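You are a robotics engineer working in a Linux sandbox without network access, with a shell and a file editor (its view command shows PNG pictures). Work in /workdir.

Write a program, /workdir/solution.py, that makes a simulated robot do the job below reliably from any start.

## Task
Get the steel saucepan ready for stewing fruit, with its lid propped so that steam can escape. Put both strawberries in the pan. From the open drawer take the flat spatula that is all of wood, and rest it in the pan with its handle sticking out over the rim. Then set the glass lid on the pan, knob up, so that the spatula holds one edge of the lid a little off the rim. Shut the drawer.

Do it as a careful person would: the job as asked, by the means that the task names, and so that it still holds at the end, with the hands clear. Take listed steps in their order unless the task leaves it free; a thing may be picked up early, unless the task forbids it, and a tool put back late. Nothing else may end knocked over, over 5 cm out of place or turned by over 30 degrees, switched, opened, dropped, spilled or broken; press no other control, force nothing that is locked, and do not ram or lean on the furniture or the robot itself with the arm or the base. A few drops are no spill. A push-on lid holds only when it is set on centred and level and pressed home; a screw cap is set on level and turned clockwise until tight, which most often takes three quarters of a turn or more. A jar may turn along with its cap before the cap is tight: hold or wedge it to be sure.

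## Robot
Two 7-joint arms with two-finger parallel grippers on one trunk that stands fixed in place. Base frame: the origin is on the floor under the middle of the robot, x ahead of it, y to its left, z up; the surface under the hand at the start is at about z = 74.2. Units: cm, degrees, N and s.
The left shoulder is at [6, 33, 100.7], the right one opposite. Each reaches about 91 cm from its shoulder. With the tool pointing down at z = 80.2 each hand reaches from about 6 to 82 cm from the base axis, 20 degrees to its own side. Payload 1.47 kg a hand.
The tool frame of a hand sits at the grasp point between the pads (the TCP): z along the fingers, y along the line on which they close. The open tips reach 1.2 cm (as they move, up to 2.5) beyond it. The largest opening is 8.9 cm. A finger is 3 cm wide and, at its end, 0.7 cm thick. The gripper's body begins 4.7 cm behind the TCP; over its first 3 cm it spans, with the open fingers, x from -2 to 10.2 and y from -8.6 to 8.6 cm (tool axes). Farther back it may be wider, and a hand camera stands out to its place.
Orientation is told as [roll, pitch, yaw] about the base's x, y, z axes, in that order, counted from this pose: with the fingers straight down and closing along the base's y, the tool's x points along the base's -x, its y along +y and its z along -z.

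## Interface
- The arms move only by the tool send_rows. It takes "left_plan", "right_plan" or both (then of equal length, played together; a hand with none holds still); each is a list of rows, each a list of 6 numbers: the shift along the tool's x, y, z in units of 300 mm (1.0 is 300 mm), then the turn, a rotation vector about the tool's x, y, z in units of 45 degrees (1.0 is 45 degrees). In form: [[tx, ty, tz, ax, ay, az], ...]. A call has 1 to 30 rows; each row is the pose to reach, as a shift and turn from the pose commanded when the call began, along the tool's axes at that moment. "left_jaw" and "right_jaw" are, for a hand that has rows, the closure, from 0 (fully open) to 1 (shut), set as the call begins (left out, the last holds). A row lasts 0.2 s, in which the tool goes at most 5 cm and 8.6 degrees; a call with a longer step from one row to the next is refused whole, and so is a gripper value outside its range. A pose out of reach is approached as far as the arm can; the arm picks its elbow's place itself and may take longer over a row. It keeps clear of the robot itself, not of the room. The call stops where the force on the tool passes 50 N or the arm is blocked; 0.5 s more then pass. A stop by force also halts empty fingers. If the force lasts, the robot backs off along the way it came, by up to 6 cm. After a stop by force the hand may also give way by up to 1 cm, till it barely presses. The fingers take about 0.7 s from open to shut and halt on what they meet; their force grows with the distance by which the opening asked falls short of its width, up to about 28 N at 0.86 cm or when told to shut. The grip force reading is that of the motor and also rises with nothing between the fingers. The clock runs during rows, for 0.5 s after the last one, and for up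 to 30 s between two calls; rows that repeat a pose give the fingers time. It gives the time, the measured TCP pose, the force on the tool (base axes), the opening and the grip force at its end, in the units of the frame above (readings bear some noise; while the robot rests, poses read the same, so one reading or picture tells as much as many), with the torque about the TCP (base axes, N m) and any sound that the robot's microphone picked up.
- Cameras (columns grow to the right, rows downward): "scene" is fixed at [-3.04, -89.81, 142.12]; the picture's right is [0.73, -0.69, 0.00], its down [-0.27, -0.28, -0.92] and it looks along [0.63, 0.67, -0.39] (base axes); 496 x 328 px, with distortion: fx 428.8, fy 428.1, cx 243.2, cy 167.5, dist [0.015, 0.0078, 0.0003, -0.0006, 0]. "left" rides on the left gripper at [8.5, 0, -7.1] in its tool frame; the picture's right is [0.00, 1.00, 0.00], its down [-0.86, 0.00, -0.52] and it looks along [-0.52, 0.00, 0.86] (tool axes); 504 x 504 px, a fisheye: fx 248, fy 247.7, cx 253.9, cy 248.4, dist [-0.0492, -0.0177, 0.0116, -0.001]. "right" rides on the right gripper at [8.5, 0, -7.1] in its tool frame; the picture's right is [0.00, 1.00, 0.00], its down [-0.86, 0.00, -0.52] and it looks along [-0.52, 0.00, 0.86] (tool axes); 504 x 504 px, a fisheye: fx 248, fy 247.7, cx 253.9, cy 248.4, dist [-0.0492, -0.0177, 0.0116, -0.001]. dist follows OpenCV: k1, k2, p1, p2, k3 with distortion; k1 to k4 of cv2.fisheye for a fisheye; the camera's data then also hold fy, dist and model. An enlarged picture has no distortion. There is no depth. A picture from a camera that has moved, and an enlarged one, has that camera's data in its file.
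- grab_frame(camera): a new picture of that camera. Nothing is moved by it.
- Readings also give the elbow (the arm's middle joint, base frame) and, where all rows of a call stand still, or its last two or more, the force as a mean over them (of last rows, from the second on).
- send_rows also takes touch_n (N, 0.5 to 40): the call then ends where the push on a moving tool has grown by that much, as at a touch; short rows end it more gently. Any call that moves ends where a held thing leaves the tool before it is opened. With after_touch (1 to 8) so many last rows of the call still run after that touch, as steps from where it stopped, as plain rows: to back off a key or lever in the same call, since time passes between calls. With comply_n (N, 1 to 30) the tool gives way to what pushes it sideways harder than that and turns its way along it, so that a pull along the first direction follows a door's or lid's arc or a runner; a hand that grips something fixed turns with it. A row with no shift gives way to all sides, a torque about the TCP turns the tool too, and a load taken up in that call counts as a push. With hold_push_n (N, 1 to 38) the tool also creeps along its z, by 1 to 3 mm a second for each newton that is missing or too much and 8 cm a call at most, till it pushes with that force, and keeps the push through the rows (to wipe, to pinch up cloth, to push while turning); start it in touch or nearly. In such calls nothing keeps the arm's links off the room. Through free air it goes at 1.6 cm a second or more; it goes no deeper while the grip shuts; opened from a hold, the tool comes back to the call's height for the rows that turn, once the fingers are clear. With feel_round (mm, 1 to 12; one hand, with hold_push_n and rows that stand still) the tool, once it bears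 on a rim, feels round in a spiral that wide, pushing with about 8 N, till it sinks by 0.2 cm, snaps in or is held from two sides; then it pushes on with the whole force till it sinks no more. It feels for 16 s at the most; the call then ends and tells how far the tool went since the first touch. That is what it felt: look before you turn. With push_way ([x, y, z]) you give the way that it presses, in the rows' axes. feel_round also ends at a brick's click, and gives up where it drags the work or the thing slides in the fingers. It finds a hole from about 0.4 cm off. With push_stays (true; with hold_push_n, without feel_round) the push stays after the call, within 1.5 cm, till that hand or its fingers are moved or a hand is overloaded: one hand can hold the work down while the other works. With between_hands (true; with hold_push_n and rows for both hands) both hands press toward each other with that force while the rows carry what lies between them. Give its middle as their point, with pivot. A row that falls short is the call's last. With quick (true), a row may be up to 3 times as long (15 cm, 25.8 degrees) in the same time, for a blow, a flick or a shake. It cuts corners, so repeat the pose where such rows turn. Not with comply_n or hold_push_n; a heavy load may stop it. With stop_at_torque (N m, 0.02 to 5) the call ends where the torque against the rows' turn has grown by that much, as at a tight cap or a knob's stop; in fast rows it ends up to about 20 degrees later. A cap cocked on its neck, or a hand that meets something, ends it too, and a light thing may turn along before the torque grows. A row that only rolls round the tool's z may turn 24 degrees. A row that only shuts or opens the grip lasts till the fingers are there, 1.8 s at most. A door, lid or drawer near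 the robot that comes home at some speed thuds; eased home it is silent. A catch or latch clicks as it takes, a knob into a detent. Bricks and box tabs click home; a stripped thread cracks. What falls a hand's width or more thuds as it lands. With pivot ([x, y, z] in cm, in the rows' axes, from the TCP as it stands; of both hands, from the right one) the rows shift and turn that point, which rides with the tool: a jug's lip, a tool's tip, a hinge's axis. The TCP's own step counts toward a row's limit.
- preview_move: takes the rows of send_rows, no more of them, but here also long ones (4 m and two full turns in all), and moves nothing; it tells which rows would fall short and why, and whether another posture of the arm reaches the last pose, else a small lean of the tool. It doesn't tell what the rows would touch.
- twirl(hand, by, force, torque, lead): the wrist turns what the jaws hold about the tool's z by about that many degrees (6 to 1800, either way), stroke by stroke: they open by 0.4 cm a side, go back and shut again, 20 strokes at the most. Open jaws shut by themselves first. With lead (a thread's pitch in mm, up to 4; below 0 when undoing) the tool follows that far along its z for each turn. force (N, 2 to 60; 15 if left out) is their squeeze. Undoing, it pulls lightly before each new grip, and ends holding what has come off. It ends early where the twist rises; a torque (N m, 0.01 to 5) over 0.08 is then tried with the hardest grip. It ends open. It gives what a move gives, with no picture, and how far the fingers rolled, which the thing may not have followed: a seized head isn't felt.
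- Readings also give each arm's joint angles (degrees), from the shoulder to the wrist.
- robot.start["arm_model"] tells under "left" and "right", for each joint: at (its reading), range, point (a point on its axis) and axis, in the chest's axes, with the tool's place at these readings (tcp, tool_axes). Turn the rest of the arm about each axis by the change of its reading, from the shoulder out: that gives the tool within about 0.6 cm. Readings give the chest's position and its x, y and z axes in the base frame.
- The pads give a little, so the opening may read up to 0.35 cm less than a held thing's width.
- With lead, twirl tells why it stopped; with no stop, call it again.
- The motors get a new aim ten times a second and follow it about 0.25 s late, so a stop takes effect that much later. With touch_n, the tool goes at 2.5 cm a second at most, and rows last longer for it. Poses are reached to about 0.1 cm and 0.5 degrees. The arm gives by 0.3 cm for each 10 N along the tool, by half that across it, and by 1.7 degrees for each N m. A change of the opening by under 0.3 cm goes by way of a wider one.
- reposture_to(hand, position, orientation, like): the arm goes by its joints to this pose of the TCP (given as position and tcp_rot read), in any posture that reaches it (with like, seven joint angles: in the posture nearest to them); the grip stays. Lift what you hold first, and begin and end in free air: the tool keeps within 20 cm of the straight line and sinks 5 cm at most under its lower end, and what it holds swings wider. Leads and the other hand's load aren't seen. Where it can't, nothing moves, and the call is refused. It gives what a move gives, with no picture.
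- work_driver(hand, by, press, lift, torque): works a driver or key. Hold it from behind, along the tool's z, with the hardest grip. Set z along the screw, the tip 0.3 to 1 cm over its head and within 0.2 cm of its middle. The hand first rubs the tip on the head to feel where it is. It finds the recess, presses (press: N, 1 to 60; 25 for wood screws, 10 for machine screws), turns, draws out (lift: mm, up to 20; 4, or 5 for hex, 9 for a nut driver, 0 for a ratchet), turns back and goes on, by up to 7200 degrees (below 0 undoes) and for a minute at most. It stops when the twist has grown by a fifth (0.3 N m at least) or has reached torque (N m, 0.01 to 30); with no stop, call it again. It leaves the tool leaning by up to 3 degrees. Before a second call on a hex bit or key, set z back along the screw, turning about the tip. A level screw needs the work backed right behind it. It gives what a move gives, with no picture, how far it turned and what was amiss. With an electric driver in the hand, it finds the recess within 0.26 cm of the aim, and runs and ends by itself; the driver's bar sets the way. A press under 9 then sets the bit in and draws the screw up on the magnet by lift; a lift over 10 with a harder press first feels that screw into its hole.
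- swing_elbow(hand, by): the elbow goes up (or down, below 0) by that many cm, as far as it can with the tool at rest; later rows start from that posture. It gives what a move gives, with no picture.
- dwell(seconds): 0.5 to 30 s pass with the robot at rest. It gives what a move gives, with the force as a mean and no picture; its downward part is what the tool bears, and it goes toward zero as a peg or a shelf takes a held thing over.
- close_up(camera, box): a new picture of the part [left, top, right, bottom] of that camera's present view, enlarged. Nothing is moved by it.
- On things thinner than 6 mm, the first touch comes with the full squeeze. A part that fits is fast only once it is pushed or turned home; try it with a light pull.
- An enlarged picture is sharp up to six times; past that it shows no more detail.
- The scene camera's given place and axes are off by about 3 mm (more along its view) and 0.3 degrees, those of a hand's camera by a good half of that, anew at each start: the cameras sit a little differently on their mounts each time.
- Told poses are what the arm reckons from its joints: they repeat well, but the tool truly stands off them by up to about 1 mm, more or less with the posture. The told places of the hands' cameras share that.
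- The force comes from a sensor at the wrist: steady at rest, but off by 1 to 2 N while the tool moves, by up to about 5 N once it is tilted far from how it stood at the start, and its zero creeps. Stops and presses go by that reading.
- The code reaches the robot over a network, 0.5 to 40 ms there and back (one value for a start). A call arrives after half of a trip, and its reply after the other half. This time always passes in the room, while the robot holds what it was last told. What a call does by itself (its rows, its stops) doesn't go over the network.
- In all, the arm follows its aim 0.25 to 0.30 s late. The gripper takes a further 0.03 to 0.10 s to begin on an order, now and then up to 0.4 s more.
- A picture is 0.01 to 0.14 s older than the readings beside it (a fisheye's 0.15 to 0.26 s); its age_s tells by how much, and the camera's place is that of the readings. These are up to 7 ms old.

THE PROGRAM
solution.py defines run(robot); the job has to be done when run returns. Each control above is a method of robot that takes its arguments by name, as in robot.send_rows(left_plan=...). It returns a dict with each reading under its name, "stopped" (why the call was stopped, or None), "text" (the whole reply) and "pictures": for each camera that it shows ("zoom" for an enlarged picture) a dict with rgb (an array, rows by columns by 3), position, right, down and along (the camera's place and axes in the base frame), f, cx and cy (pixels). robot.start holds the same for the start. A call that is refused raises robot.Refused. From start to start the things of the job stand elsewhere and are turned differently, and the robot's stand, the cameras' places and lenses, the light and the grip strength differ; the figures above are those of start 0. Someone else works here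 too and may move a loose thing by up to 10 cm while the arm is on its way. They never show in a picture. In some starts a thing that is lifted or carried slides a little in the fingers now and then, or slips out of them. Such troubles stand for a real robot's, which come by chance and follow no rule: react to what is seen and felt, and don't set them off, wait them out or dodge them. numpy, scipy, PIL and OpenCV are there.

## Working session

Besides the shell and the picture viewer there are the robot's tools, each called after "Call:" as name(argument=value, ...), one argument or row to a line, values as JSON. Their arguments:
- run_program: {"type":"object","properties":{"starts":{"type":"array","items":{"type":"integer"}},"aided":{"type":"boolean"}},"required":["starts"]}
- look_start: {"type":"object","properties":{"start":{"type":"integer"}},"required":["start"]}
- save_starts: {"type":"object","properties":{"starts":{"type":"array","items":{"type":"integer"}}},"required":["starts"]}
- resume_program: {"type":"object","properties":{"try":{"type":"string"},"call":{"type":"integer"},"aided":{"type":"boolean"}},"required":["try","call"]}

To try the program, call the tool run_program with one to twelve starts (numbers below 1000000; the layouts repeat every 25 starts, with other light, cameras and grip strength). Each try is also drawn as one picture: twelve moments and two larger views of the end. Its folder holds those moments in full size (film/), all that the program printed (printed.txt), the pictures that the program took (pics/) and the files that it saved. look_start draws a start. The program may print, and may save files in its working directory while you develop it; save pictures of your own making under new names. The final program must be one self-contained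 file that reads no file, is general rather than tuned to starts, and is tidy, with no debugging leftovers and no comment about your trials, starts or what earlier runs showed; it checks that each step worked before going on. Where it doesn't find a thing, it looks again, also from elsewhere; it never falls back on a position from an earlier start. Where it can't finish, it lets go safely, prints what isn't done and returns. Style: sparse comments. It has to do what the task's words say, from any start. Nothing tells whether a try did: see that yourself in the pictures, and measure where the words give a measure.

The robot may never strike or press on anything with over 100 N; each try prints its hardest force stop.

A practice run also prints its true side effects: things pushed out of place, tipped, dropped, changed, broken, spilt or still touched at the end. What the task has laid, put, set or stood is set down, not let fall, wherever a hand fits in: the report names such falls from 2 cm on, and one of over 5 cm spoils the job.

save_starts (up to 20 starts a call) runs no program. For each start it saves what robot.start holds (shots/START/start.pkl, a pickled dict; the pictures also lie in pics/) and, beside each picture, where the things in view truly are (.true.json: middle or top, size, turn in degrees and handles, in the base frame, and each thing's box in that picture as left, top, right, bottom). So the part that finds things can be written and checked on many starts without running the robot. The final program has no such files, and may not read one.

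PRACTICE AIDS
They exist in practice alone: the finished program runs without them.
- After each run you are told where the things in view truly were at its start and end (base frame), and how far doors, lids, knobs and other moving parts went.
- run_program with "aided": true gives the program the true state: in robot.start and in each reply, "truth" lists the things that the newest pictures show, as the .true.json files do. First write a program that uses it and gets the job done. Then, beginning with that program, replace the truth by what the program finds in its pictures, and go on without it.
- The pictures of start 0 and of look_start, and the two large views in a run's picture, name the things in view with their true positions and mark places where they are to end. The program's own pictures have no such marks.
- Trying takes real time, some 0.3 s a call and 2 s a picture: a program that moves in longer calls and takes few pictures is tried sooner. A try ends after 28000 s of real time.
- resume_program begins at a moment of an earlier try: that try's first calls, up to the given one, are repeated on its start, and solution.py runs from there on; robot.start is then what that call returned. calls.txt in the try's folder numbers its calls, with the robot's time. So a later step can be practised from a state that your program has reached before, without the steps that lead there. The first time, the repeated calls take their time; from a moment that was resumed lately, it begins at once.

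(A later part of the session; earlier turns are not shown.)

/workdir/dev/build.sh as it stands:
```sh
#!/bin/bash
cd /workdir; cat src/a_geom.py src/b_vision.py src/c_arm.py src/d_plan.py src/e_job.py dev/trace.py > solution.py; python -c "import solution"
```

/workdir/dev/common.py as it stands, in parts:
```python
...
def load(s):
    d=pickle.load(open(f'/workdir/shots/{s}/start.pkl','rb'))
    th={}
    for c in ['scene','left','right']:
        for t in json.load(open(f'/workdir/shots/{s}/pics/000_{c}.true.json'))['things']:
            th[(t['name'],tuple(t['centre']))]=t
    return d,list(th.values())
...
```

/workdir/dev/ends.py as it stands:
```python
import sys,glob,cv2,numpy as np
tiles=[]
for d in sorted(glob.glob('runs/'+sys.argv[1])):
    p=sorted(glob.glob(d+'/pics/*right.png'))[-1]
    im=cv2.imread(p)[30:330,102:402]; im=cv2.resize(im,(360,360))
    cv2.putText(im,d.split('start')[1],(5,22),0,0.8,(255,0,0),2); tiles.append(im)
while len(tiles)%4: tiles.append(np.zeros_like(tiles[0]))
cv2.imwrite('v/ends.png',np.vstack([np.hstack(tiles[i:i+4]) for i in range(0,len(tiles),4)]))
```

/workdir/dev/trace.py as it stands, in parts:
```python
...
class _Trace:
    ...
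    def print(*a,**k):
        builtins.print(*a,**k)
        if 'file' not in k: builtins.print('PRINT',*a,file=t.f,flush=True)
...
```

Call:
run_program(
  starts=[112,113,114,115,116,117,118,119,120,121,122,123],
)

```text
start 112: the program ran to its end; ended at 340 s after 258 calls; force stops 0; side effects: none; picture: runs/050_start112/film.png
truly, at the start (base frame, cm): strawberry middle [75.0, 36.9, 92.6], turned 27.0 degrees; saucepan middle [71.4, 9.1, 95.9], turned -92.0 degrees; strawberry middle [76.7, 30.4, 92.3], turned 10.0 degrees; wooden spatula middle [68.6, -14.4, 74.8], turned 0.0 degrees; centre top drawer middle [55.7, 14.3, 76.5], slid to 30.0 (shut 0.0, open 46.0); saucepan lid middle [71.9, -28.1, 93.9], turned -92.0 degrees
truly, at the end (base frame, cm): strawberry middle [69.6, 18.2, 92.6], turned -13.0 degrees; saucepan middle [71.4, 9.1, 95.9], turned -92.0 degrees; strawberry middle [73.3, 17.0, 92.8], turned -32.0 degrees; wooden spatula middle [68.7, 13.2, 99.1], turned 49.0 degrees; centre top drawer middle [85.7, 14.3, 76.5], slid to -0.0 (shut 0.0, open 46.0); saucepan lid middle [72.0, 17.5, 103.4], turned -58.0 degrees
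truly, parts that move: centre top drawer slides from 0 (shut) to 460 (open) mm: 300 at the start, -0 to 300 on the way, -0 at the end; kitchen scale tare button slides from 0 (shut) to 2 (open) mm: -0 at the start, -0 to -0 on the way, -0 at the end; blender speed dial turns from 0 (shut) to 120 (open) degrees: 0 at the start, 0 to 0 on the way, 0 at the end; portable cooktop heat dial turns from 210 (shut) to 0 (open) degrees: 210 at the start, 210 to 210 on the way, 210 at the end; middle drawer slides from 0 (shut) to 460 (open) mm: 0 at the start, 0 to 0 on the way, 0 at the end; wide top drawer slides from 0 (shut) to 460 (open) mm: 0 at the start, 0 to 0 on the way, 0 at the end; toaster browning dial turns from 0 (shut) to 250 (open) degrees: 100 at the start, 100 to 100 on the way, 100 at the end; toaster cancel button slides from 0 (shut) to 2 (open) mm: -0 at the start, -0 to -0 on the way, -0 at the end
Done.

start 113: the program ran to its end; ended at 503 s after 374 calls; force stops 0; side effects: none; picture: runs/050_start113/film.png
truly, at the start (base frame, cm): strawberry middle [88.3, 9.3, 92.6], turned 127.0 degrees; saucepan middle [75.0, -12.6, 95.9], turned -165.0 degrees; strawberry middle [60.3, 43.9, 92.3], turned -82.0 degrees; wooden spatula middle [49.9, -30.3, 74.8], turned 5.0 degrees; centre top drawer middle [50.7, -0.7, 76.5], slid to 30.0 (shut 0.0, open 46.0); saucepan lid middle [68.0, -44.1, 93.9], turned -156.0 degrees
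truly, at the end (base frame, cm): strawberry middle [83.8, -11.4, 92.7], turned -163.0 degrees; saucepan middle [75.1, -12.6, 95.9], turned -165.0 degrees; wooden spatula middle [79.4, -14.2, 99.2], turned 51.0 degrees; centre top drawer middle [80.7, -0.7, 76.5], slid to -0.0 (shut 0.0, open 46.0); saucepan lid middle [82.8, -10.5, 103.5], turned -130.0 degrees
truly, parts that move: centre top drawer slides from 0 (shut) to 460 (open) mm: 300 at the start, -0 to 300 on the way, -0 at the end; kitchen scale tare button slides from 0 (shut) to 2 (open) mm: -0 at the start, -0 to -0 on the way, -0 at the end; left top drawer slides from 0 (shut) to 460 (open) mm: 0 at the start, 0 to 0 on the way, 0 at the end; portable cooktop heat dial turns from 210 (shut) to 0 (open) degrees: 210 at the start, 210 to 210 on the way, 210 at the end; pepper mill head turns from 0 (shut) to 360 (open) degrees: 0 at the start, 0 to 0 on the way, 0 at the end; blender speed dial turns from 0 (shut) to 120 (open) degrees: 0 at the start, 0 to 0 on the way, 0 at the end; toaster cancel button slides from 0 (shut) to 2 (open) mm: -0 at the start, -0 to -0 on the way, -0 at the end; toaster browning dial turns from 0 (shut) to 250 (open) degrees: 100 at the start, 100 to 100 on the way, 100 at the end
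Done.

start 114: the program ran to its end; ended at 304 s after 229 calls; force stops 0; side effects: none; picture: runs/050_start114/film.png
truly, at the start (base frame, cm): strawberry middle [78.3, 39.8, 92.6], turned -47.0 degrees; saucepan middle [72.5, -13.9, 95.9], turned -32.0 degrees; strawberry middle [76.3, 48.1, 92.3], turned -18.0 degrees; wooden spatula middle [50.6, -26.2, 74.8], turned -178.0 degrees; centre top drawer middle [50.7, -0.7, 76.5], slid to 30.0 (shut 0.0, open 46.0); saucepan lid middle [69.2, -52.7, 93.9], turned 3.0 degrees
truly, at the end (base frame, cm): strawberry middle [67.6, -13.8, 93.1], turned -79.0 degrees; saucepan middle [72.5, -13.9, 95.9], turned -32.0 degrees; strawberry middle [66.5, -10.2, 92.8], turned -59.0 degrees; wooden spatula middle [70.4, -7.9, 99.0], turned -160.0 degrees; centre top drawer middle [80.7, -0.7, 76.5], slid to -0.0 (shut 0.0, open 46.0); saucepan lid middle [65.3, -9.2, 103.4], turned 43.0 degrees
truly, parts that move: centre top drawer slides from 0 (shut) to 460 (open) mm: 300 at the start, -0 to 300 on the way, -0 at the end; kitchen scale tare button slides from 0 (shut) to 2 (open) mm: -0 at the start, -0 to -0 on the way, -0 at the end; left top drawer slides from 0 (shut) to 460 (open) mm: 0 at the start, 0 to 0 on the way, 0 at the end; blender speed dial turns from 0 (shut) to 120 (open) degrees: 0 at the start, 0 to 0 on the way, 0 at the end; portable cooktop heat dial turns from 210 (shut) to 0 (open) degrees: 210 at the start, 210 to 210 on the way, 210 at the end; dial turns from 0 (shut) to 355 (open) degrees: 0 at the start, 0 to 0 on the way, 0 at the end; wide top drawer slides from 0 (shut) to 460 (open) mm: 0 at the start, 0 to 0 on the way, 0 at the end
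Done.

start 115: the program ran to its end; ended at 522 s after 420 calls; force stops 0; side effects: none; picture: runs/050_start115/film.png
truly, at the start (base frame, cm): strawberry middle [64.4, 59.8, 92.6], turned -118.0 degrees; saucepan middle [67.7, 21.1, 95.9], turned -79.0 degrees; strawberry middle [78.3, 47.3, 92.3], turned -152.0 degrees; wooden spatula middle [44.7, -21.3, 74.8], turned -174.0 degrees; centre top drawer middle [45.7, 9.3, 76.5], slid to 30.0 (shut 0.0, open 46.0); saucepan lid middle [68.5, -22.3, 93.9], turned -154.0 degrees
truly, at the end (base frame, cm): saucepan middle [67.7, 21.1, 95.9], turned -79.0 degrees; strawberry middle [68.1, 28.0, 92.8], turned 170.0 degrees; wooden spatula middle [63.0, 25.2, 99.0], turned 50.0 degrees; centre top drawer middle [75.7, 9.3, 76.5], slid to -0.0 (shut 0.0, open 46.0); saucepan lid middle [66.2, 29.7, 103.3], turned -118.0 degrees
truly, parts that move: centre top drawer slides from 0 (shut) to 460 (open) mm: 300 at the start, -0 to 352.6 on the way, -0 at the end; kitchen scale tare button slides from 0 (shut) to 2 (open) mm: -0 at the start, -0 to -0 on the way, -0 at the end; left top drawer slides from 0 (shut) to 460 (open) mm: 0 at the start, 0 to 0 on the way, 0 at the end; blender speed dial turns from 0 (shut) to 120 (open) degrees: 0 at the start, 0 to 0 on the way, 0 at the end; portable cooktop heat dial turns from 210 (shut) to 0 (open) degrees: 210 at the start, 210 to 210 on the way, 210 at the end; dial turns from 0 (shut) to 355 (open) degrees: 0 at the start, 0 to 0 on the way, 0 at the end; wide top drawer slides from 0 (shut) to 460 (open) mm: 0 at the start, 0 to 0 on the way, 0 at the end; toaster cancel button slides from 0 (shut) to 2 (open) mm: -0 at the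 start, -0 to -0 on the way, -0 at the end
rest_spatula: the spatula could not be gripped
shut_drawer: the hand met something in front of the drawer
shut_drawer: the hand met something in front of the drawer
Done.

start 116: the program ran to its end; ended at 428 s after 325 calls; force stops 0; side effects: none; picture: runs/050_start116/film.png
truly, at the start (base frame, cm): strawberry middle [70.9, 15.8, 92.6], turned 86.0 degrees; saucepan middle [80.8, -8.3, 95.9], turned -97.0 degrees; strawberry middle [74.2, 36.3, 92.3], turned 87.0 degrees; wooden spatula middle [59.8, -30.7, 74.8], turned -5.0 degrees; centre top drawer middle [50.7, -0.7, 76.5], slid to 30.0 (shut 0.0, open 46.0); saucepan lid middle [67.8, -47.8, 93.9], turned 95.0 degrees
truly, at the end (base frame, cm): strawberry middle [87.1, -2.9, 92.7], turned 140.0 degrees; saucepan middle [80.9, -8.2, 95.9], turned -97.0 degrees; strawberry middle [81.2, -0.1, 92.8], turned -26.0 degrees; wooden spatula middle [76.9, -1.5, 99.0], turned 21.0 degrees; centre top drawer middle [80.7, -0.7, 76.5], slid to -0.0 (shut 0.0, open 46.0); saucepan lid middle [82.0, 0.5, 103.3], turned 133.0 degrees
truly, parts that move: centre top drawer slides from 0 (shut) to 460 (open) mm: 300 at the start, -0 to 300 on the way, -0 at the end; portable cooktop heat dial turns from 210 (shut) to 0 (open) degrees: 210 at the start, 210 to 210 on the way, 210 at the end; blender speed dial turns from 0 (shut) to 120 (open) degrees: 0 at the start, 0 to 0 on the way, 0 at the end; kitchen scale tare button slides from 0 (shut) to 2 (open) mm: -0 at the start, -0 to -0 on the way, -0 at the end; toaster cancel button slides from 0 (shut) to 2 (open) mm: -0 at the start, -0 to -0 on the way, -0 at the end; toaster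 browning dial turns from 0 (shut) to 250 (open) degrees: 100 at the start, 100 to 100 on the way, 100 at the end; middle drawer slides from 0 (shut) to 460 (open) mm: 0 at the start, 0 to 0 on the way, 0 at the end
rest_spatula: the right hand lost what it held
Done.

start 117: the program ran to its end; ended at 284 s after 214 calls; force stops 0; side effects: none; picture: runs/050_start117/film.png
truly, at the start (base frame, cm): strawberry middle [56.4, 12.3, 92.6], turned -171.0 degrees; saucepan middle [68.7, -10.7, 95.9], turned 23.0 degrees; strawberry middle [64.9, 43.0, 92.3], turned 34.0 degrees; wooden spatula middle [47.3, -24.1, 74.8], turned -10.0 degrees; centre top drawer middle [45.7, 4.3, 76.5], slid to 30.0 (shut 0.0, open 46.0); saucepan lid middle [70.5, -51.5, 93.9], turned 106.0 degrees
truly, at the end (base frame, cm): strawberry middle [63.2, -15.4, 92.6], turned 139.0 degrees; saucepan middle [68.7, -10.7, 95.9], turned 23.0 degrees; strawberry middle [61.4, -18.8, 92.8], turned -83.0 degrees; wooden spatula middle [57.6, -17.7, 99.0], turned 49.0 degrees; centre top drawer middle [75.7, 4.3, 76.5], slid to -0.0 (shut 0.0, open 46.0); saucepan lid middle [61.3, -13.6, 103.3], turned 141.0 degrees
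truly, parts that move: centre top drawer slides from 0 (shut) to 460 (open) mm: 300 at the start, -0 to 300 on the way, -0 at the end; portable cooktop heat dial turns from 210 (shut) to 0 (open) degrees: 210 at the start, 210 to 210 on the way, 210 at the end; kitchen scale tare button slides from 0 (shut) to 2 (open) mm: -0 at the start, -0 to -0 on the way, -0 at the end; blender speed dial turns from 0 (shut) to 120 (open) degrees: 0 at the start, 0 to 0 on the way, 0 at the end; toaster browning dial turns from 0 (shut) to 250 (open) degrees: 100 at the start, 100 to 100 on the way, 100 at the end; toaster lever slides from 0 (shut) to 76 (open) mm: -0 at the start, -0 to -0 on the way, -0 at the end; wide top drawer slides from 0 (shut) to 460 (open) mm: 0 at the start, 0 to 0 on the way, 0 at the end
Done.

start 118: the program ran to its end; ended at 346 s after 265 calls; force stops 0; side effects: none; picture: runs/050_start118/film.png
truly, at the start (base frame, cm): strawberry middle [63.1, 18.0, 92.6], turned -86.0 degrees; saucepan middle [66.0, -9.4, 95.9], turned 63.0 degrees; strawberry middle [83.6, 49.5, 92.3], turned -124.0 degrees; wooden spatula middle [43.0, -13.4, 74.8], turned -11.0 degrees; centre top drawer middle [45.7, 14.3, 76.5], slid to 30.0 (shut 0.0, open 46.0); saucepan lid middle [74.3, -52.6, 93.9], turned -145.0 degrees
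truly, at the end (base frame, cm): strawberry middle [64.6, -22.2, 92.6], turned -88.0 degrees; saucepan middle [66.0, -9.4, 95.9], turned 63.0 degrees; strawberry middle [63.5, -19.0, 92.8], turned 145.0 degrees; wooden spatula middle [57.3, -18.4, 99.0], turned 19.0 degrees; centre top drawer middle [75.7, 14.3, 76.5], slid to -0.0 (shut 0.0, open 46.0); saucepan lid middle [62.6, -16.7, 103.3], turned -116.0 degrees
truly, parts that move: centre top drawer slides from 0 (shut) to 460 (open) mm: 300 at the start, -0 to 300 on the way, -0 at the end; portable cooktop heat dial turns from 210 (shut) to 0 (open) degrees: 210 at the start, 210 to 210 on the way, 210 at the end; toaster cancel button slides from 0 (shut) to 2 (open) mm: -0 at the start, -0 to -0 on the way, -0 at the end; blender speed dial turns from 0 (shut) to 120 (open) degrees: 0 at the start, 0 to 0 on the way, 0 at the end; kitchen scale tare button slides from 0 (shut) to 2 (open) mm: -0 at the start, -0 to -0 on the way, -0 at the end; dial turns from 0 (shut) to 355 (open) degrees: 0 at the start, 0 to 0 on the way, 0 at the end; toaster browning dial turns from 0 (shut) to 250 (open) degrees: 100 at the start, 100 to 100 on the way, 100 at the end; wide top drawer slides from 0 (shut) to 460 (open) mm: 0 at the start, 0 to 0 on the way, 0 at the end
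prop_lid: the right hand lost what it held
Done.

start 119: the program ran to its end; ended at 360 s after 274 calls; force stops 0; side effects: none; picture: runs/050_start119/film.png
truly, at the start (base frame, cm): strawberry middle [55.5, 39.5, 92.6], turned 104.0 degrees; saucepan middle [70.4, 2.8, 95.9], turned -88.0 degrees; strawberry middle [74.7, 45.8, 92.3], turned -65.0 degrees; wooden spatula middle [49.0, -12.0, 74.8], turned 0.0 degrees; centre top drawer middle [45.7, 14.3, 76.5], slid to 30.0 (shut 0.0, open 46.0); saucepan lid middle [67.3, -29.5, 93.9], turned 36.0 degrees
truly, at the end (base frame, cm): strawberry middle [68.8, 11.4, 93.1], turned -11.0 degrees; saucepan middle [70.4, 2.8, 95.9], turned -88.0 degrees; strawberry middle [72.2, 9.5, 92.8], turned -61.0 degrees; wooden spatula middle [66.4, 7.5, 99.0], turned 40.0 degrees; centre top drawer middle [75.7, 14.3, 76.5], slid to -0.0 (shut 0.0, open 46.0); saucepan lid middle [70.5, 11.1, 103.4], turned 67.0 degrees
truly, parts that move: centre top drawer slides from 0 (shut) to 460 (open) mm: 300 at the start, -0 to 300 on the way, -0 at the end; kitchen scale tare button slides from 0 (shut) to 2 (open) mm: -0 at the start, -0 to -0 on the way, -0 at the end; portable cooktop heat dial turns from 210 (shut) to 0 (open) degrees: 210 at the start, 210 to 210 on the way, 210 at the end; blender speed dial turns from 0 (shut) to 120 (open) degrees: 0 at the start, 0 to 0 on the way, 0 at the end; dial turns from 0 (shut) to 355 (open) degrees: 0 at the start, 0 to 0 on the way, 0 at the end; wide top drawer slides from 0 (shut) to 460 (open) mm: 0 at the start, 0 to 0 on the way, 0 at the end; toaster browning dial turns from 0 (shut) to 250 (open) degrees: 100 at the start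, 100 to 100 on the way, 100 at the end; toaster cancel button slides from 0 (shut) to 2 (open) mm: -0 at the start, -0 to -0 on the way, -0 at the end
rest_spatula: the right hand lost what it held
Done.

start 120: the program ran to its end; ended at 294 s after 229 calls; force stops 0; side effects: none; picture: runs/050_start120/film.png
truly, at the start (base frame, cm): strawberry middle [70.3, 23.8, 92.6], turned -21.0 degrees; saucepan middle [63.0, -12.8, 95.9], turned -90.0 degrees; strawberry middle [60.4, 41.0, 92.3], turned 110.0 degrees; wooden spatula middle [44.0, -22.0, 74.8], turned 0.0 degrees; centre top drawer middle [40.7, 4.3, 76.5], slid to 30.0 (shut 0.0, open 46.0); saucepan lid middle [59.0, -45.9, 93.9], turned -125.0 degrees
truly, at the end (base frame, cm): strawberry middle [64.4, -6.9, 93.0], turned -55.0 degrees; saucepan middle [63.0, -12.8, 95.9], turned -90.0 degrees; strawberry middle [62.4, -4.4, 92.8], turned 138.0 degrees; wooden spatula middle [58.6, -7.0, 99.0], turned 29.0 degrees; centre top drawer middle [70.7, 4.3, 76.5], slid to -0.0 (shut 0.0, open 46.0); saucepan lid middle [62.6, -4.5, 103.4], turned -85.0 degrees
truly, parts that move: centre top drawer slides from 0 (shut) to 460 (open) mm: 300 at the start, -0 to 300 on the way, -0 at the end; kitchen scale tare button slides from 0 (shut) to 2 (open) mm: -0 at the start, -0 to -0 on the way, -0 at the end; blender speed dial turns from 0 (shut) to 120 (open) degrees: 0 at the start, 0 to 0 on the way, 0 at the end; portable cooktop heat dial turns from 210 (shut) to 0 (open) degrees: 210 at the start, 210 to 210 on the way, 210 at the end; toaster browning dial turns from 0 (shut) to 250 (open) degrees: 100 at the start, 100 to 100 on the way, 100 at the end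; wide top drawer slides from 0 (shut) to 460 (open) mm: 0 at the start, 0 to 0 on the way, 0 at the end
Done.

start 121: the program ran to its end; ended at 470 s after 365 calls; force stops 0; side effects: none; picture: runs/050_start121/film.png
truly, at the start (base frame, cm): strawberry middle [85.6, 41.3, 92.6], turned -162.0 degrees; saucepan middle [71.4, -13.0, 95.9], turned 175.0 degrees; strawberry middle [82.5, 17.3, 92.3], turned -50.0 degrees; wooden spatula middle [50.0, -37.3, 74.8], turned 4.0 degrees; centre top drawer middle [50.7, -10.7, 76.5], slid to 30.0 (shut 0.0, open 46.0); saucepan lid middle [69.1, -43.8, 93.9], turned 130.0 degrees
truly, at the end (base frame, cm): strawberry middle [82.9, -8.8, 92.6], turned -131.0 degrees; saucepan middle [71.4, -13.0, 95.9], turned 175.0 degrees; strawberry middle [81.4, -13.1, 92.8], turned 21.0 degrees; wooden spatula middle [75.2, -11.3, 99.0], turned -30.0 degrees; centre top drawer middle [80.7, -10.7, 76.5], slid to -0.0 (shut 0.0, open 46.0); saucepan lid middle [80.1, -13.9, 103.3], turned 154.0 degrees
truly, parts that move: centre top drawer slides from 0 (shut) to 460 (open) mm: 300 at the start, -0 to 300 on the way, -0 at the end; kitchen scale tare button slides from 0 (shut) to 2 (open) mm: -0 at the start, -0 to -0 on the way, -0 at the end; blender speed dial turns from 0 (shut) to 120 (open) degrees: 0 at the start, 0 to 0 on the way, 0 at the end; dial turns from 0 (shut) to 355 (open) degrees: 0 at the start, 0 to 0 on the way, 0 at the end; portable cooktop heat dial turns from 210 (shut) to 0 (open) degrees: 210 at the start, 210 to 210 on the way, 210 at the end; middle drawer slides from 0 (shut) to 460 (open) mm: 0 at the start, 0 to 0 on the way, 0 at the end; left top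 drawer slides from 0 (shut) to 460 (open) mm: 0 at the start, 0 to 0 on the way, 0 at the end
Done.

start 122: the program ran to its end; ended at 295 s after 224 calls; force stops 0; side effects: none; picture: runs/050_start122/film.png
truly, at the start (base frame, cm): strawberry middle [51.8, 28.6, 92.6], turned 49.0 degrees; saucepan middle [57.0, -1.1, 95.9], turned -102.0 degrees; strawberry middle [74.5, 47.0, 92.3], turned -67.0 degrees; wooden spatula middle [44.0, -17.0, 74.8], turned 0.0 degrees; centre top drawer middle [40.7, 9.3, 76.5], slid to 30.0 (shut 0.0, open 46.0); saucepan lid middle [63.0, -42.7, 93.9], turned 117.0 degrees
truly, at the end (base frame, cm): strawberry middle [56.5, 7.5, 92.6], turned -26.0 degrees; saucepan middle [57.0, -1.2, 95.9], turned -102.0 degrees; strawberry middle [59.7, 5.6, 92.8], turned -45.0 degrees; wooden spatula middle [54.7, 3.8, 99.0], turned 39.0 degrees; centre top drawer middle [70.7, 9.3, 76.5], slid to -0.0 (shut 0.0, open 46.0); saucepan lid middle [59.1, 7.2, 103.4], turned 163.0 degrees
truly, parts that move: centre top drawer slides from 0 (shut) to 460 (open) mm: 300 at the start, -0 to 300 on the way, -0 at the end; kitchen scale tare button slides from 0 (shut) to 2 (open) mm: -0 at the start, -0 to -0 on the way, -0 at the end; portable cooktop heat dial turns from 210 (shut) to 0 (open) degrees: 210 at the start, 210 to 210 on the way, 210 at the end; blender speed dial turns from 0 (shut) to 120 (open) degrees: 0 at the start, 0 to 0 on the way, 0 at the end; dial turns from 0 (shut) to 355 (open) degrees: 0 at the start, 0 to 0 on the way, 0 at the end; toaster browning dial turns from 0 (shut) to 250 (open) degrees: 100 at the start, 100 to 100 on the way, 100 at the end; toaster lever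 slides from 0 (shut) to 76 (open) mm: -0 at the start, -0 to -0 on the way, -0 at the end; wide top drawer slides from 0 (shut) to 460 (open) mm: 0 at the start, 0 to 0 on the way, 0 at the end
Done.

start 123: the program ran to its end; ended at 429 s after 312 calls; force stops 0; side effects: none; picture: runs/050_start123/film.png
truly, at the start (base frame, cm): strawberry middle [72.9, 41.9, 92.6], turned -24.0 degrees; saucepan middle [72.6, -2.8, 95.9], turned 87.0 degrees; strawberry middle [81.1, 48.9, 92.3], turned -57.0 degrees; wooden spatula middle [58.6, -34.6, 74.8], turned -173.0 degrees; centre top drawer middle [55.7, -5.7, 76.5], slid to 30.0 (shut 0.0, open 46.0); saucepan lid middle [80.6, -54.4, 93.9], turned -78.0 degrees
truly, at the end (base frame, cm): strawberry middle [74.0, -14.0, 92.6], turned -36.0 degrees; saucepan middle [72.6, -2.8, 95.9], turned 87.0 degrees; strawberry middle [68.2, -10.9, 92.8], turned -32.0 degrees; wooden spatula middle [68.2, -14.4, 99.0], turned 41.0 degrees; centre top drawer middle [85.7, -5.7, 76.5], slid to -0.0 (shut 0.0, open 46.0); saucepan lid middle [72.5, -10.9, 103.3], turned -44.0 degrees
truly, parts that move: centre top drawer slides from 0 (shut) to 460 (open) mm: 300 at the start, -0 to 300 on the way, -0 at the end; kitchen scale tare button slides from 0 (shut) to 2 (open) mm: -0 at the start, -0 to -0 on the way, -0 at the end; left top drawer slides from 0 (shut) to 460 (open) mm: 0 at the start, 0 to 0 on the way, 0 at the end; portable cooktop heat dial turns from 210 (shut) to 0 (open) degrees: 210 at the start, 210 to 210 on the way, 210 at the end; blender speed dial turns from 0 (shut) to 120 (open) degrees: 0 at the start, 0 to 0 on the way, 0 at the end; dial turns from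 0 (shut) to 355 (open) degrees: 0 at the start, 0 to 0 on the way, 0 at the end; toaster lever slides from 0 (shut) to 76 (open) mm: -0 at the start, -0 to -0 on the way, -0 at the end; toaster cancel button slides from 0 (shut) to 2 (open) mm: -0 at the start, -0 to -0 on the way, -0 at the end
Done.
```

```bash
cd /workdir; cp solution.py dev/final_v2.py; python dev/ends.py '050*'
```

```text
(no output)
```

View /workdir/v/ends.png

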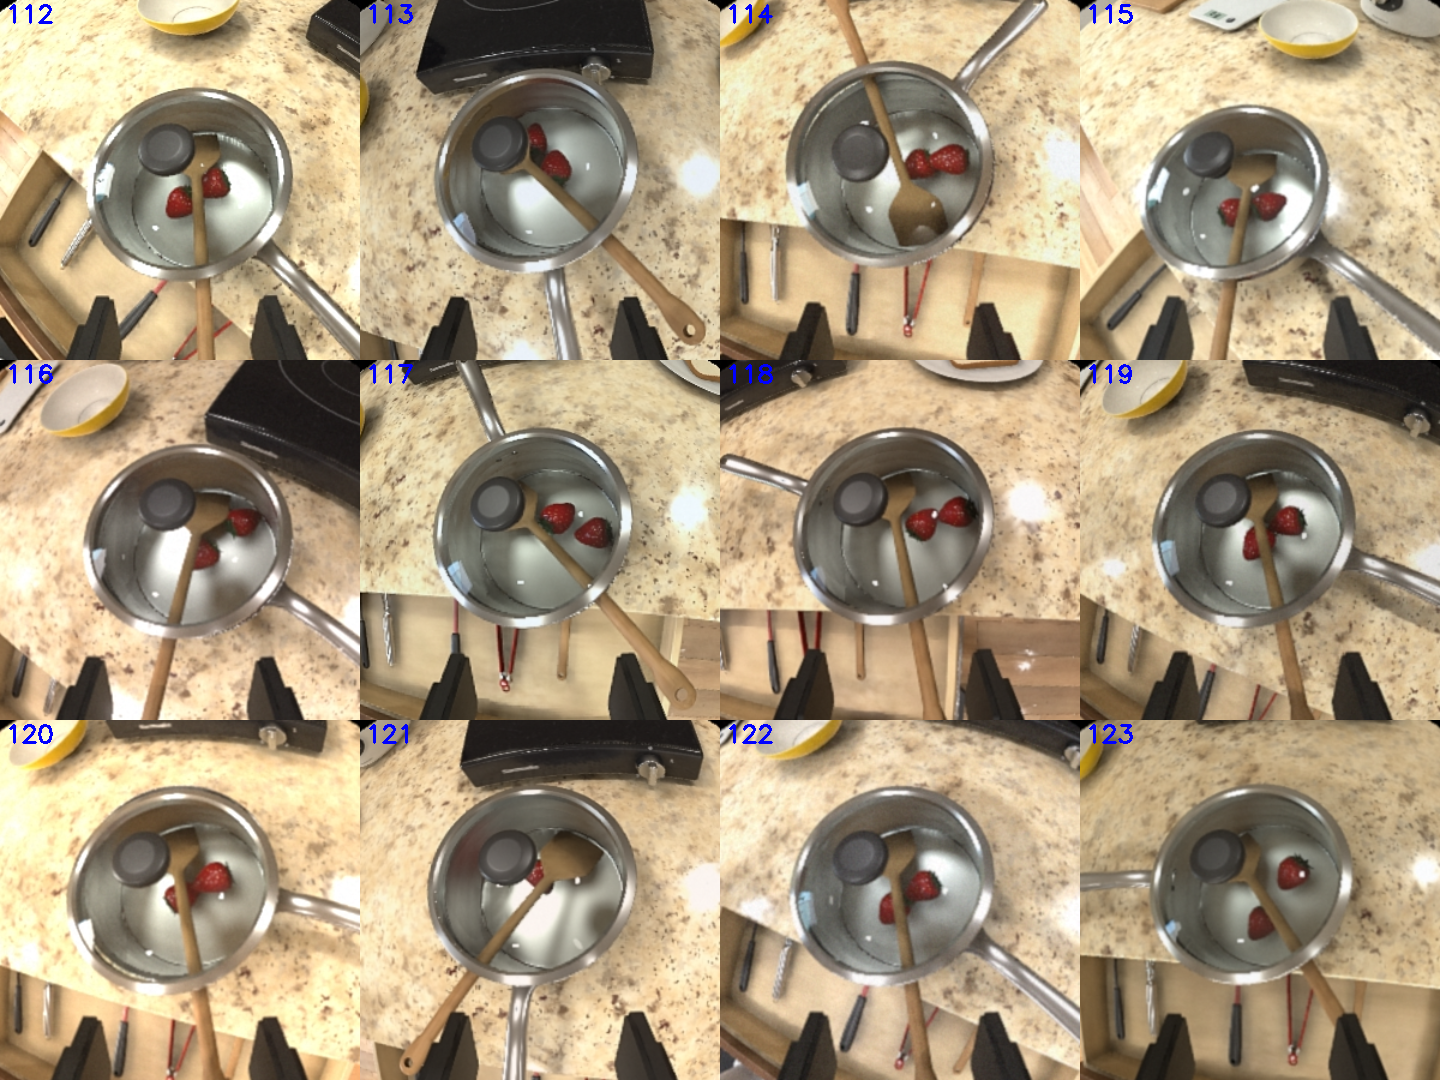

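```bash
cd /workdir; dev/build.sh
```

```text
(no output)
```

Call:
run_program(
  starts=[115],
  aided=true,
)

```text
start 115: the program ran to its end; ended at 368 s after 266 calls; force stops 0; side effects: none; picture: runs/051_start115/film.png
truly, at the start (base frame, cm): strawberry middle [64.4, 59.8, 92.6], turned -118.0 degrees; saucepan middle [67.7, 21.1, 95.9], turned -79.0 degrees; strawberry middle [78.3, 47.3, 92.3], turned -152.0 degrees; wooden spatula middle [44.7, -21.3, 74.8], turned -174.0 degrees; centre top drawer middle [45.7, 9.3, 76.5], slid to 30.0 (shut 0.0, open 46.0); saucepan lid middle [68.5, -22.3, 93.9], turned -154.0 degrees
truly, at the end (base frame, cm): saucepan middle [67.7, 21.1, 95.9], turned -79.0 degrees; strawberry middle [68.6, 27.5, 92.8], turned 135.0 degrees; wooden spatula middle [62.9, 25.3, 99.0], turned 51.0 degrees; centre top drawer middle [75.7, 9.3, 76.5], slid to -0.0 (shut 0.0, open 46.0); saucepan lid middle [65.9, 29.5, 103.4], turned -118.0 degrees
truly, parts that move: centre top drawer slides from 0 (shut) to 460 (open) mm: 300 at the start, -0 to 300 on the way, -0 at the end; kitchen scale tare button slides from 0 (shut) to 2 (open) mm: -0 at the start, -0 to -0 on the way, -0 at the end; left top drawer slides from 0 (shut) to 460 (open) mm: 0 at the start, 0 to 0 on the way, 0 at the end; blender speed dial turns from 0 (shut) to 120 (open) degrees: 0 at the start, 0 to 0 on the way, 0 at the end; portable cooktop heat dial turns from 210 (shut) to 0 (open) degrees: 210 at the start, 210 to 210 on the way, 210 at the end; dial turns from 0 (shut) to 355 (open) degrees: 0 at the start, 0 to 0 on the way, 0 at the end; wide top drawer slides from 0 (shut) to 460 (open) mm: 0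 at the start, 0 to 0 on the way, 0 at the end; toaster browning dial turns from 0 (shut) to 250 (open) degrees: 100 at the start, 100 to 100 on the way, 100 at the end
Done.
```

```bash
cd /workdir; ls runs/050_start115/pics | grep png | tr '\n' ' '; python - <<'E'
import json,glob,cv2,numpy as np
fs=sorted(glob.glob('runs/050_start115/pics/*right.png'))
ims=[]
for f in fs:
    j=json.load(open(f[:-4]+'.json'))
    p=j['position']
    if p[2]<112:
        im=cv2.resize(cv2.imread(f),(300,300),interpolation=cv2.INTER_AREA)
        cv2.putText(im,f[-13:-10]+' %.0f %.0f %.0f'%tuple(p),(3,14),0,0.45,(0,255,255),1)
        ims.append(im)
print(len(ims))
ims=ims[:20]
while len(ims)%5: ims.append(0*ims[0])
cv2.imwrite('v/m115.png',np.vstack([np.hstack(ims[i:i+5]) for i in range(0,len(ims),5)]))
E
```

```text
000_left.png 000_right.png 000_scene.png 002_left.png 004_right.png 013_left.png 017_left.png 022_right.png 025_right.png 031_left.png 036_left.png 040_left.png 092_left.png 096_left.png 106_left.png 111_left.png 115_left.png 119_left.png 169_left.png 178_left.png 182_left.png 187_right.png 198_right.png 203_right.png 208_right.png 214_right.png 218_right.png 224_right.png 229_right.png 233_right.png 239_right.png 244_right.png 248_right.png 254_right.png 259_right.png 263_right.png 269_right.png 274_right.png 276_left.png 280_right.png 284_right.png 290_right.png 295_right.png 299_right.png 305_right.png 310_right.png 314_right.png 320_right.png 325_right.png 329_right.png 334_right.png 340_right.png 344_right.png 349_right.png 361_right.png 365_right.png 371_right.png 383_right.png 387_right.png 392_right.png 399_right.png 401_left.png 405_right.png 407_left.png 415_right.png 417_left.png 421_right.png 425_right.png 431_right.png 433_left.png 440_right.png 445_left.png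 37
```

View /workdir/v/m115.png

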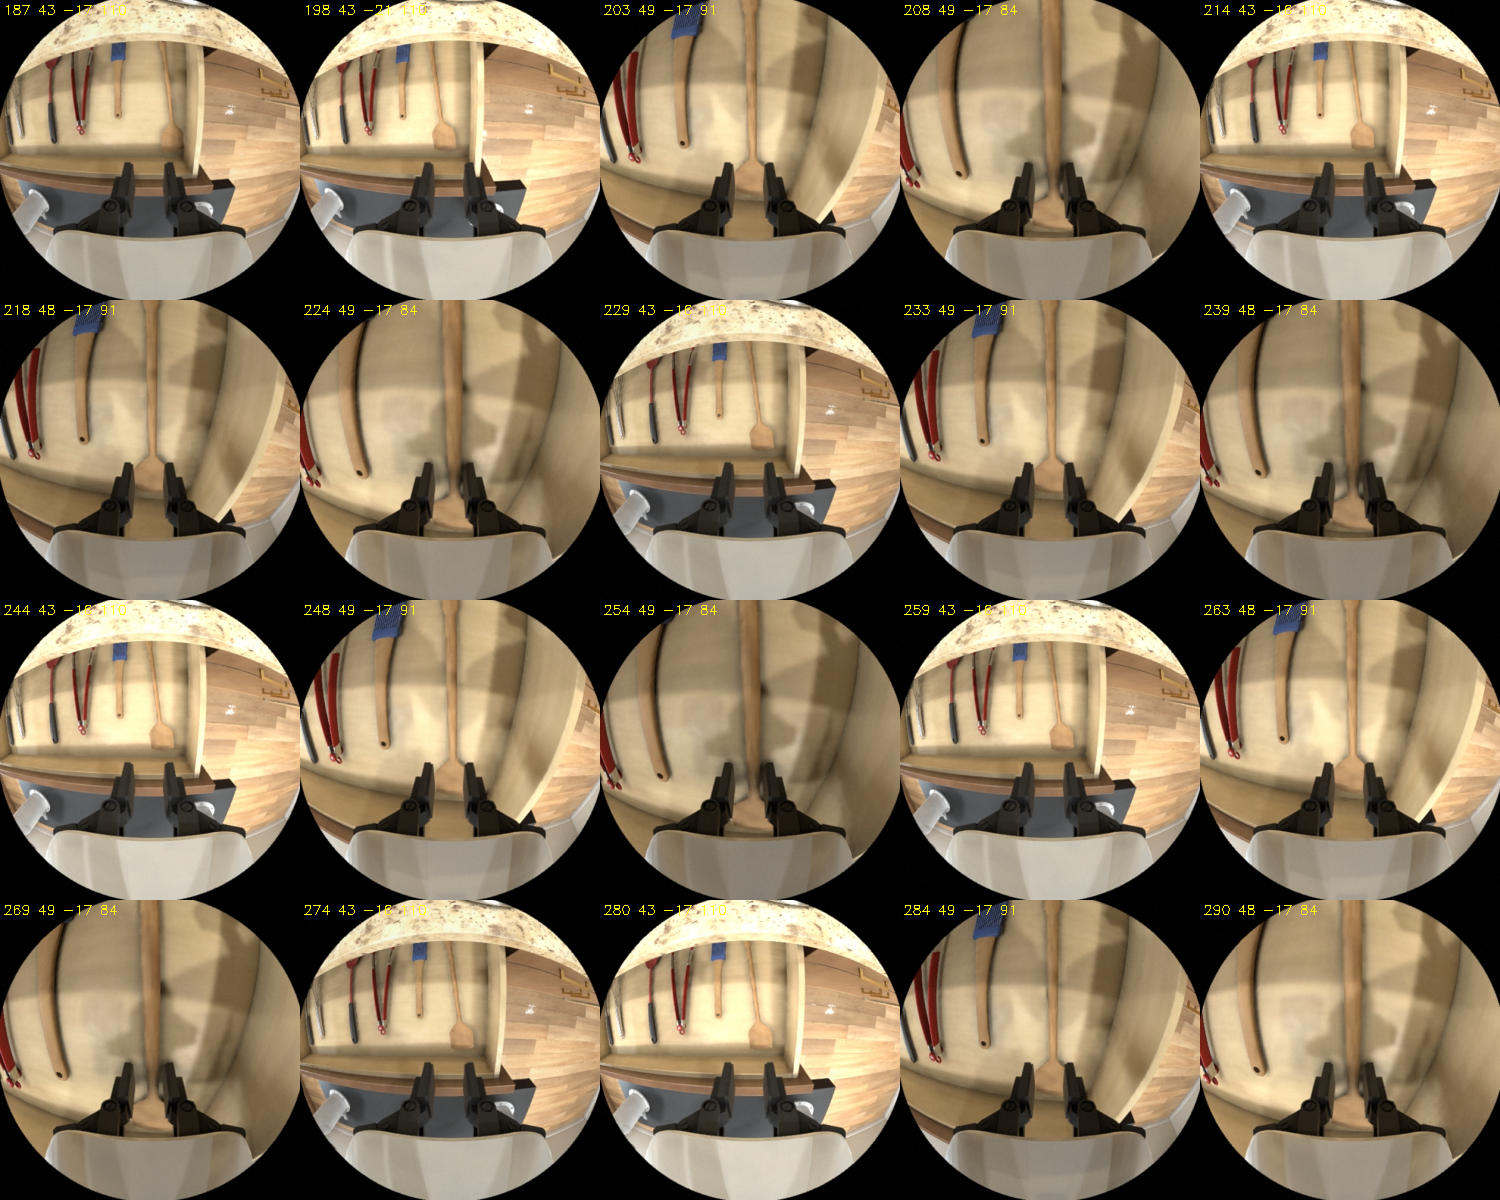

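```bash
cd /workdir; grep -n "^def \|^class " src/a_geom.py src/b_vision.py | tr '\n' ' ' | sed 's/src\///g'; echo; awk '/^def spatula_outline/,/^def find_stray_spatula/' src/b_vision.py; awk '/^class View/,/^def /' src/b_vision.py | head -90
```

```text
a_geom.py:40:class Trouble(Exception): a_geom.py:44:def needed(value, complaint): a_geom.py:52:def norm(v): a_geom.py:56:def unit(v): a_geom.py:60:def dot(a, b): a_geom.py:64:def vec(*parts): a_geom.py:68:def wrap(angle): a_geom.py:72:def sin(angle): a_geom.py:76:def cos(angle): a_geom.py:80:def heading(azimuth): a_geom.py:84:def azimuth_of(v): a_geom.py:88:def grid(*axes): a_geom.py:92:def shift(v): a_geom.py:99:def turn(axis, angle): a_geom.py:106:def place_of(pose): a_geom.py:110:def apply(pose, points): a_geom.py:114:def difference(a, b): a_geom.py:120:def alike(a, b, distance, angle): a_geom.py:125:def interpolate(poses, step, step_angle): a_geom.py:136:def tool_pose(place, azimuth, lean=0.0, roll=0.0): a_geom.py:141:def block(low, high, spacing=1.0): a_geom.py:148:def ring(radius, height, count): a_geom.py:152:def fingertip_reach(width): a_geom.py:156:def hand_parts(width): a_geom.py:178:def hand_points(width): a_geom.py:182:def spatula_points(): a_geom.py:189:def ends_of(spatula): a_geom.py:193:def surface_under(spatula): a_geom.py:197:def lies_flat(spatula): a_geom.py:201:def resting_spatula(pan, azimuth, tip_radius=6.9, skew=0.0, tip_height=0.0): a_geom.py:209:def lid_points(): a_geom.py:214:def box_gap(points, low, high): a_geom.py:219:def tube_gap(points, centre, inner, outer, bottom, top): a_geom.py:224:def rod_gap(points, a, b, radius): a_geom.py:229:class Room: b_vision.py:8:class View: b_vision.py:55:class Outline: b_vision.py:93:def step_across(points, toward, shade): b_vision.py:97:def ring_step(radius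, height, reach, shade, count=48): b_vision.py:101:def level_grid(near, reach, step): b_vision.py:106:def counter_grid(room, step): b_vision.py:110:def find_counter_edge(views): b_vision.py:123:def find_drawer(views, edge): b_vision.py:137:def find_round_thing(views, spots, rough, fine): b_vision.py:150:def find_pan(views, spots): b_vision.py:161:def pan_looks_the_same(before, now, pan): b_vision.py:169:def find_pan_handle(views, pan): b_vision.py:179:def knob_step(reach, count): b_vision.py:183:def lid_outline(reach, count): b_vision.py:189:def find_flat_lid(views, spots): b_vision.py:195:def find_raised_lid(views, expected): b_vision.py:209:def find_stray_lid(views, near): b_vision.py:220:def spatula_edge(along, side, reach): b_vision.py:225:def spatula_outline(reach, sides=(-1, 1)): b_vision.py:232:def without_bright_colours(views): b_vision.py:236:def on_surface(view, room, height): b_vision.py:246:def wooden_lines(views, near, level): b_vision.py:265:def spatulas_along(lines): b_vision.py:270:def fit_spatula(views, pose, least_seen, freedoms=3): b_vision.py:280:def find_flat_spatula(views, room, near, height): b_vision.py:289:def find_stray_spatula(views, near, height): b_vision.py:308:def find_spatula_again(view, room, expected, leeway): b_vision.py:321:def find_resting_spatula(views, pan): b_vision.py:332:def find_grip(views, outline, tool, grip): b_vision.py:342:def find_berries(view, room): b_vision.py:371:def find_all_berries(views, room): b_vision.py:384:class Clutter: 
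def spatula_outline(reach, sides=(-1, 1)):
    along = np.concatenate([np.arange(0.7, 8, 0.7), np.arange(8.5, SPATULA_LENGTH, 1.0)])
    return Outline(*[spatula_edge(along, side, reach) for side in sides],
                   step_across(vec(0, np.linspace(-1.5, 1.5, 5), 0), 1.5 * reach * X, WOODIER),
                   step_across(vec(SPATULA_LENGTH, np.linspace(-0.3, 0.3, 5), 0), -1.5 * reach * X, WOODIER))


def without_bright_colours(views):
    return [view.without((view.redness > 0.45) | (view.yellowness > 0.65)) for view in views]


def on_surface(view, room, height):
    """The view cut down to the counter's top or the drawer's inside, whichever is at that height."""
    top, sill, wall = (view.meet(z) for z in (COUNTER_TOP, COUNTER_UNDERSIDE, DRAWER_WALL_TOP))
    if height == COUNTER_TOP:
        return view.without(top[..., 0] < room.edge + 0.5)
    return view.without((np.maximum(top, sill)[..., 0] > room.edge) | (wall[..., 0] > room.edge + 4)
                        | (sill[..., 0] < room.front + FRONT_THICKNESS)
                        | (abs(wall[..., 1] - room.end - DRAWER_WIDTH / 2) > DRAWER_WIDTH / 2 - 4))


def wooden_lines(views, near, level):
    """Poses, with x along the line, of whatever looks like a wooden shaft."""
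    cell = 0.3
    x, y = (middle + np.arange(-28, 28, cell) for middle in near[:2])
    layers = np.float32([view.sample(vec(x[:, None], y, level)) @ WOODIER for view in views])
    seen = np.maximum(np.isfinite(layers).sum(axis=0), 1)
    lines = [(0, 0, 0, 0)]
    for azimuth in np.arange(0, 180, 3.0):
        across = np.rint(heading(azimuth + 90)[:2] * 1.15 / cell).astype(int)
        ridge = layers - np.maximum(np.roll(layers, across, (1, 2)), np.roll(layers, -across, (1, 2)))
        stroke = np.zeros((41, 41))
        stroke[tuple(np.int32(20.5 + np.arange(-20, 21)[:, None] * heading(azimuth)[:2]).T)] = 1
        strength = cv2.filter2D(np.nansum(Outline.agreement(ridge), axis=0) / seen, -1, stroke / stroke.sum())
        peaks = np.argwhere((strength == cv2.dilate(strength, np.ones((15, 15)))) & (strength > 0.15))
        lines += [(strength[i, j], x[i], y[j], azimuth) for i, j in peaks]
    _, x, y, azimuth = np.transpose(sorted(lines)[-40:])
    return shift(vec(x, y, level)) @ turn(Z, azimuth)


def spatulas_along(lines):
    flip, along = grid((0, 180), np.arange(9, 28, 0.75))
    return (lines[:, None] @ turn(Z, flip) @ shift(vec(-along, 0, 0))).reshape(-1, 4, 4)


def fit_spatula(views, pose, least_seen, freedoms=3):
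    """Best pose near the given one and its score; three freedoms keep it in its own plane, five do not."""
    def changed(along, beside, angle, above=0.0, slope=0.0):
        return pose @ shift(vec(20 + along, beside, above)) @ turn(Z, angle) @ turn(Y, slope) @ shift(-20 * X)

    for reach, spread in ((0.5, (0.8, 0.3, 1.5, 0.6, 3)), (0.25, (0.3, 0.1, 0.5, 0.2, 1))):
        pose, _ = spatula_outline(reach).refine(views, changed, spread[:freedoms], least_seen)
    return spatula_outline(0.5).best(views, pose[None], least_seen)


def find_flat_spatula(views, room, near, height):
    """Pose of the spatula where it lies in the drawer or on the counter, or None."""
    views = [on_surface(view, room, height) for view in without_bright_colours(views)]
    guesses = spatulas_along(wooden_lines(views, near, height + SHAFT_RADIUS))
    pose, score = fit_spatula(views, spatula_outline(0.5).best(views, guesses, 0.5)[0], 0.5)
    DBG.append(score)
    return pose if score > 0.4 else None


def find_stray_spatula(views, near, height):
class View:
    """A hand camera's picture as the logarithms of its colours, NaN where it shows nothing of use."""

    def __init__(self, picture, hand):
        self.place = np.array(picture["position"], float)
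        self.axes = np.array([picture["right"], picture["down"], picture["along"]], float)
        self.focal, self.centre = vec(picture["f"], picture["fy"]), vec(picture["cx"], picture["cy"])
        self.lens = np.append(picture["dist"][::-1], 1)
        self.colour = np.log(cv2.GaussianBlur(np.float32(picture["rgb"]), (0, 0), 0.8) + 8)

        flat = (vec(*np.indices(self.colour.shape[:2])[::-1]) - self.centre) / self.focal
        angles = np.linspace(0, 1.6, 200)
        angle = np.interp(norm(flat), self.bend(angles), angles)[..., None]
        self.rays = np.concatenate([unit(flat) * np.sin(angle), np.cos(angle)], axis=-1) @ self.axes

        hidden = np.uint8(norm(flat * self.focal) > 0.48 * len(flat))
        for part in hand:
            cv2.fillConvexPoly(hidden, cv2.convexHull(np.int32(self.project(part))), 1)
        self.colour[hidden > 0] = np.nan
        self.redness, self.yellowness = (np.nan_to_num(tint - np.nanmedian(tint))
                                         for tint in (self.colour @ REDDER, self.colour @ YELLOWER))

    def bend(self, angle):
        return angle * np.polyval(self.lens, angle ** 2)

    def project(self, points):
        local = (points - self.place) @ self.axes.T
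        aside = np.hypot(local[..., 0], local[..., 1]) + 1e-9
        scale = self.bend(np.minimum(np.arctan2(aside, local[..., 2]), 1.6)) / aside
        return local[..., :2] * scale[..., None] * self.focal + self.centre

    def meet(self, height, rays=None):
        """Where the rays, by default those of all pixels, pass through a height below the camera."""
        rays = self.rays if rays is None else rays
        return self.place + rays * min(height - self.place[2], 0) / np.minimum(rays[..., 2:], -1e-3)

    def sample(self, points):
        pixels = np.float32(self.project(points)).reshape(len(points), -1, 2)
        found = cv2.remap(self.colour, pixels, None, cv2.INTER_LINEAR, borderValue=(np.nan,) * 3)
        return found.reshape(points.shape)

    def without(self, mask):
        view = copy(self)
        view.colour = np.where(ndimage.binary_dilation(mask, iterations=3)[..., None], np.float32("nan"), self.colour)
        return view


class Outline:
    """A thing's look: pairs of points of which the first outdoes the second in some shade of colour."""

    def __init__(self, *groups):
        self.pairs = np.vstack([np.stack([more, less], axis=1) for more, less, _ in groups])
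        self.shades = np.vstack([np.tile(shade, (len(more), 1)) for more, _, shade in groups])

    def match(self, views, poses, least_seen=0.6):
        """From -1 to 1 for each pose; about 0 where the thing is not, and less where little of it is in view."""
        scores = []
        for first in range(0, len(poses), 500):
            points = apply(poses[first:first + 500], self.pairs.reshape(-1, 3))
            colours = [view.sample(points) for view in views]
            steps = np.hstack([dot(colour[:, ::2] - colour[:, 1::2], self.shades) for colour in colours])
            seen = np.maximum(np.isfinite(steps).sum(axis=1), least_seen * len(self.pairs))
            scores.append(np.nansum(self.agreement(steps), axis=1) / seen)
        return np.concatenate(scores)

    @staticmethod
    def agreement(steps):
        return steps / (1 + abs(steps))

    def best(self, views, poses, least_seen=0.6):
        scores = self.match(views, poses, least_seen)
        return poses[scores.argmax()], scores.max()

    def refine(self, views, pose_from, spread, least_seen=0.6):
        """Best of the poses that pose_from makes of values around zero, by the cross-entropy method."""
        random = np.random.default_rng(0)
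        mean, scatter = np.zeros(len(spread)), np.diag(np.square(spread))
        for _ in range(4 + 2 * len(spread)):
            values = random.multivariate_normal(mean, scatter, 50 * len(spread))
            order = np.argsort(0.005 * norm(values / spread) - self.match(views, pose_from(*values.T), least_seen))
            best = values[order[:len(order) // 8]]
            mean, scatter = best.mean(axis=0), 0.2 * scatter + 0.8 * np.cov(best.T)
        return self.best(views, pose_from(*mean[:, None]), least_seen)


def step_across(points, toward, shade):
```

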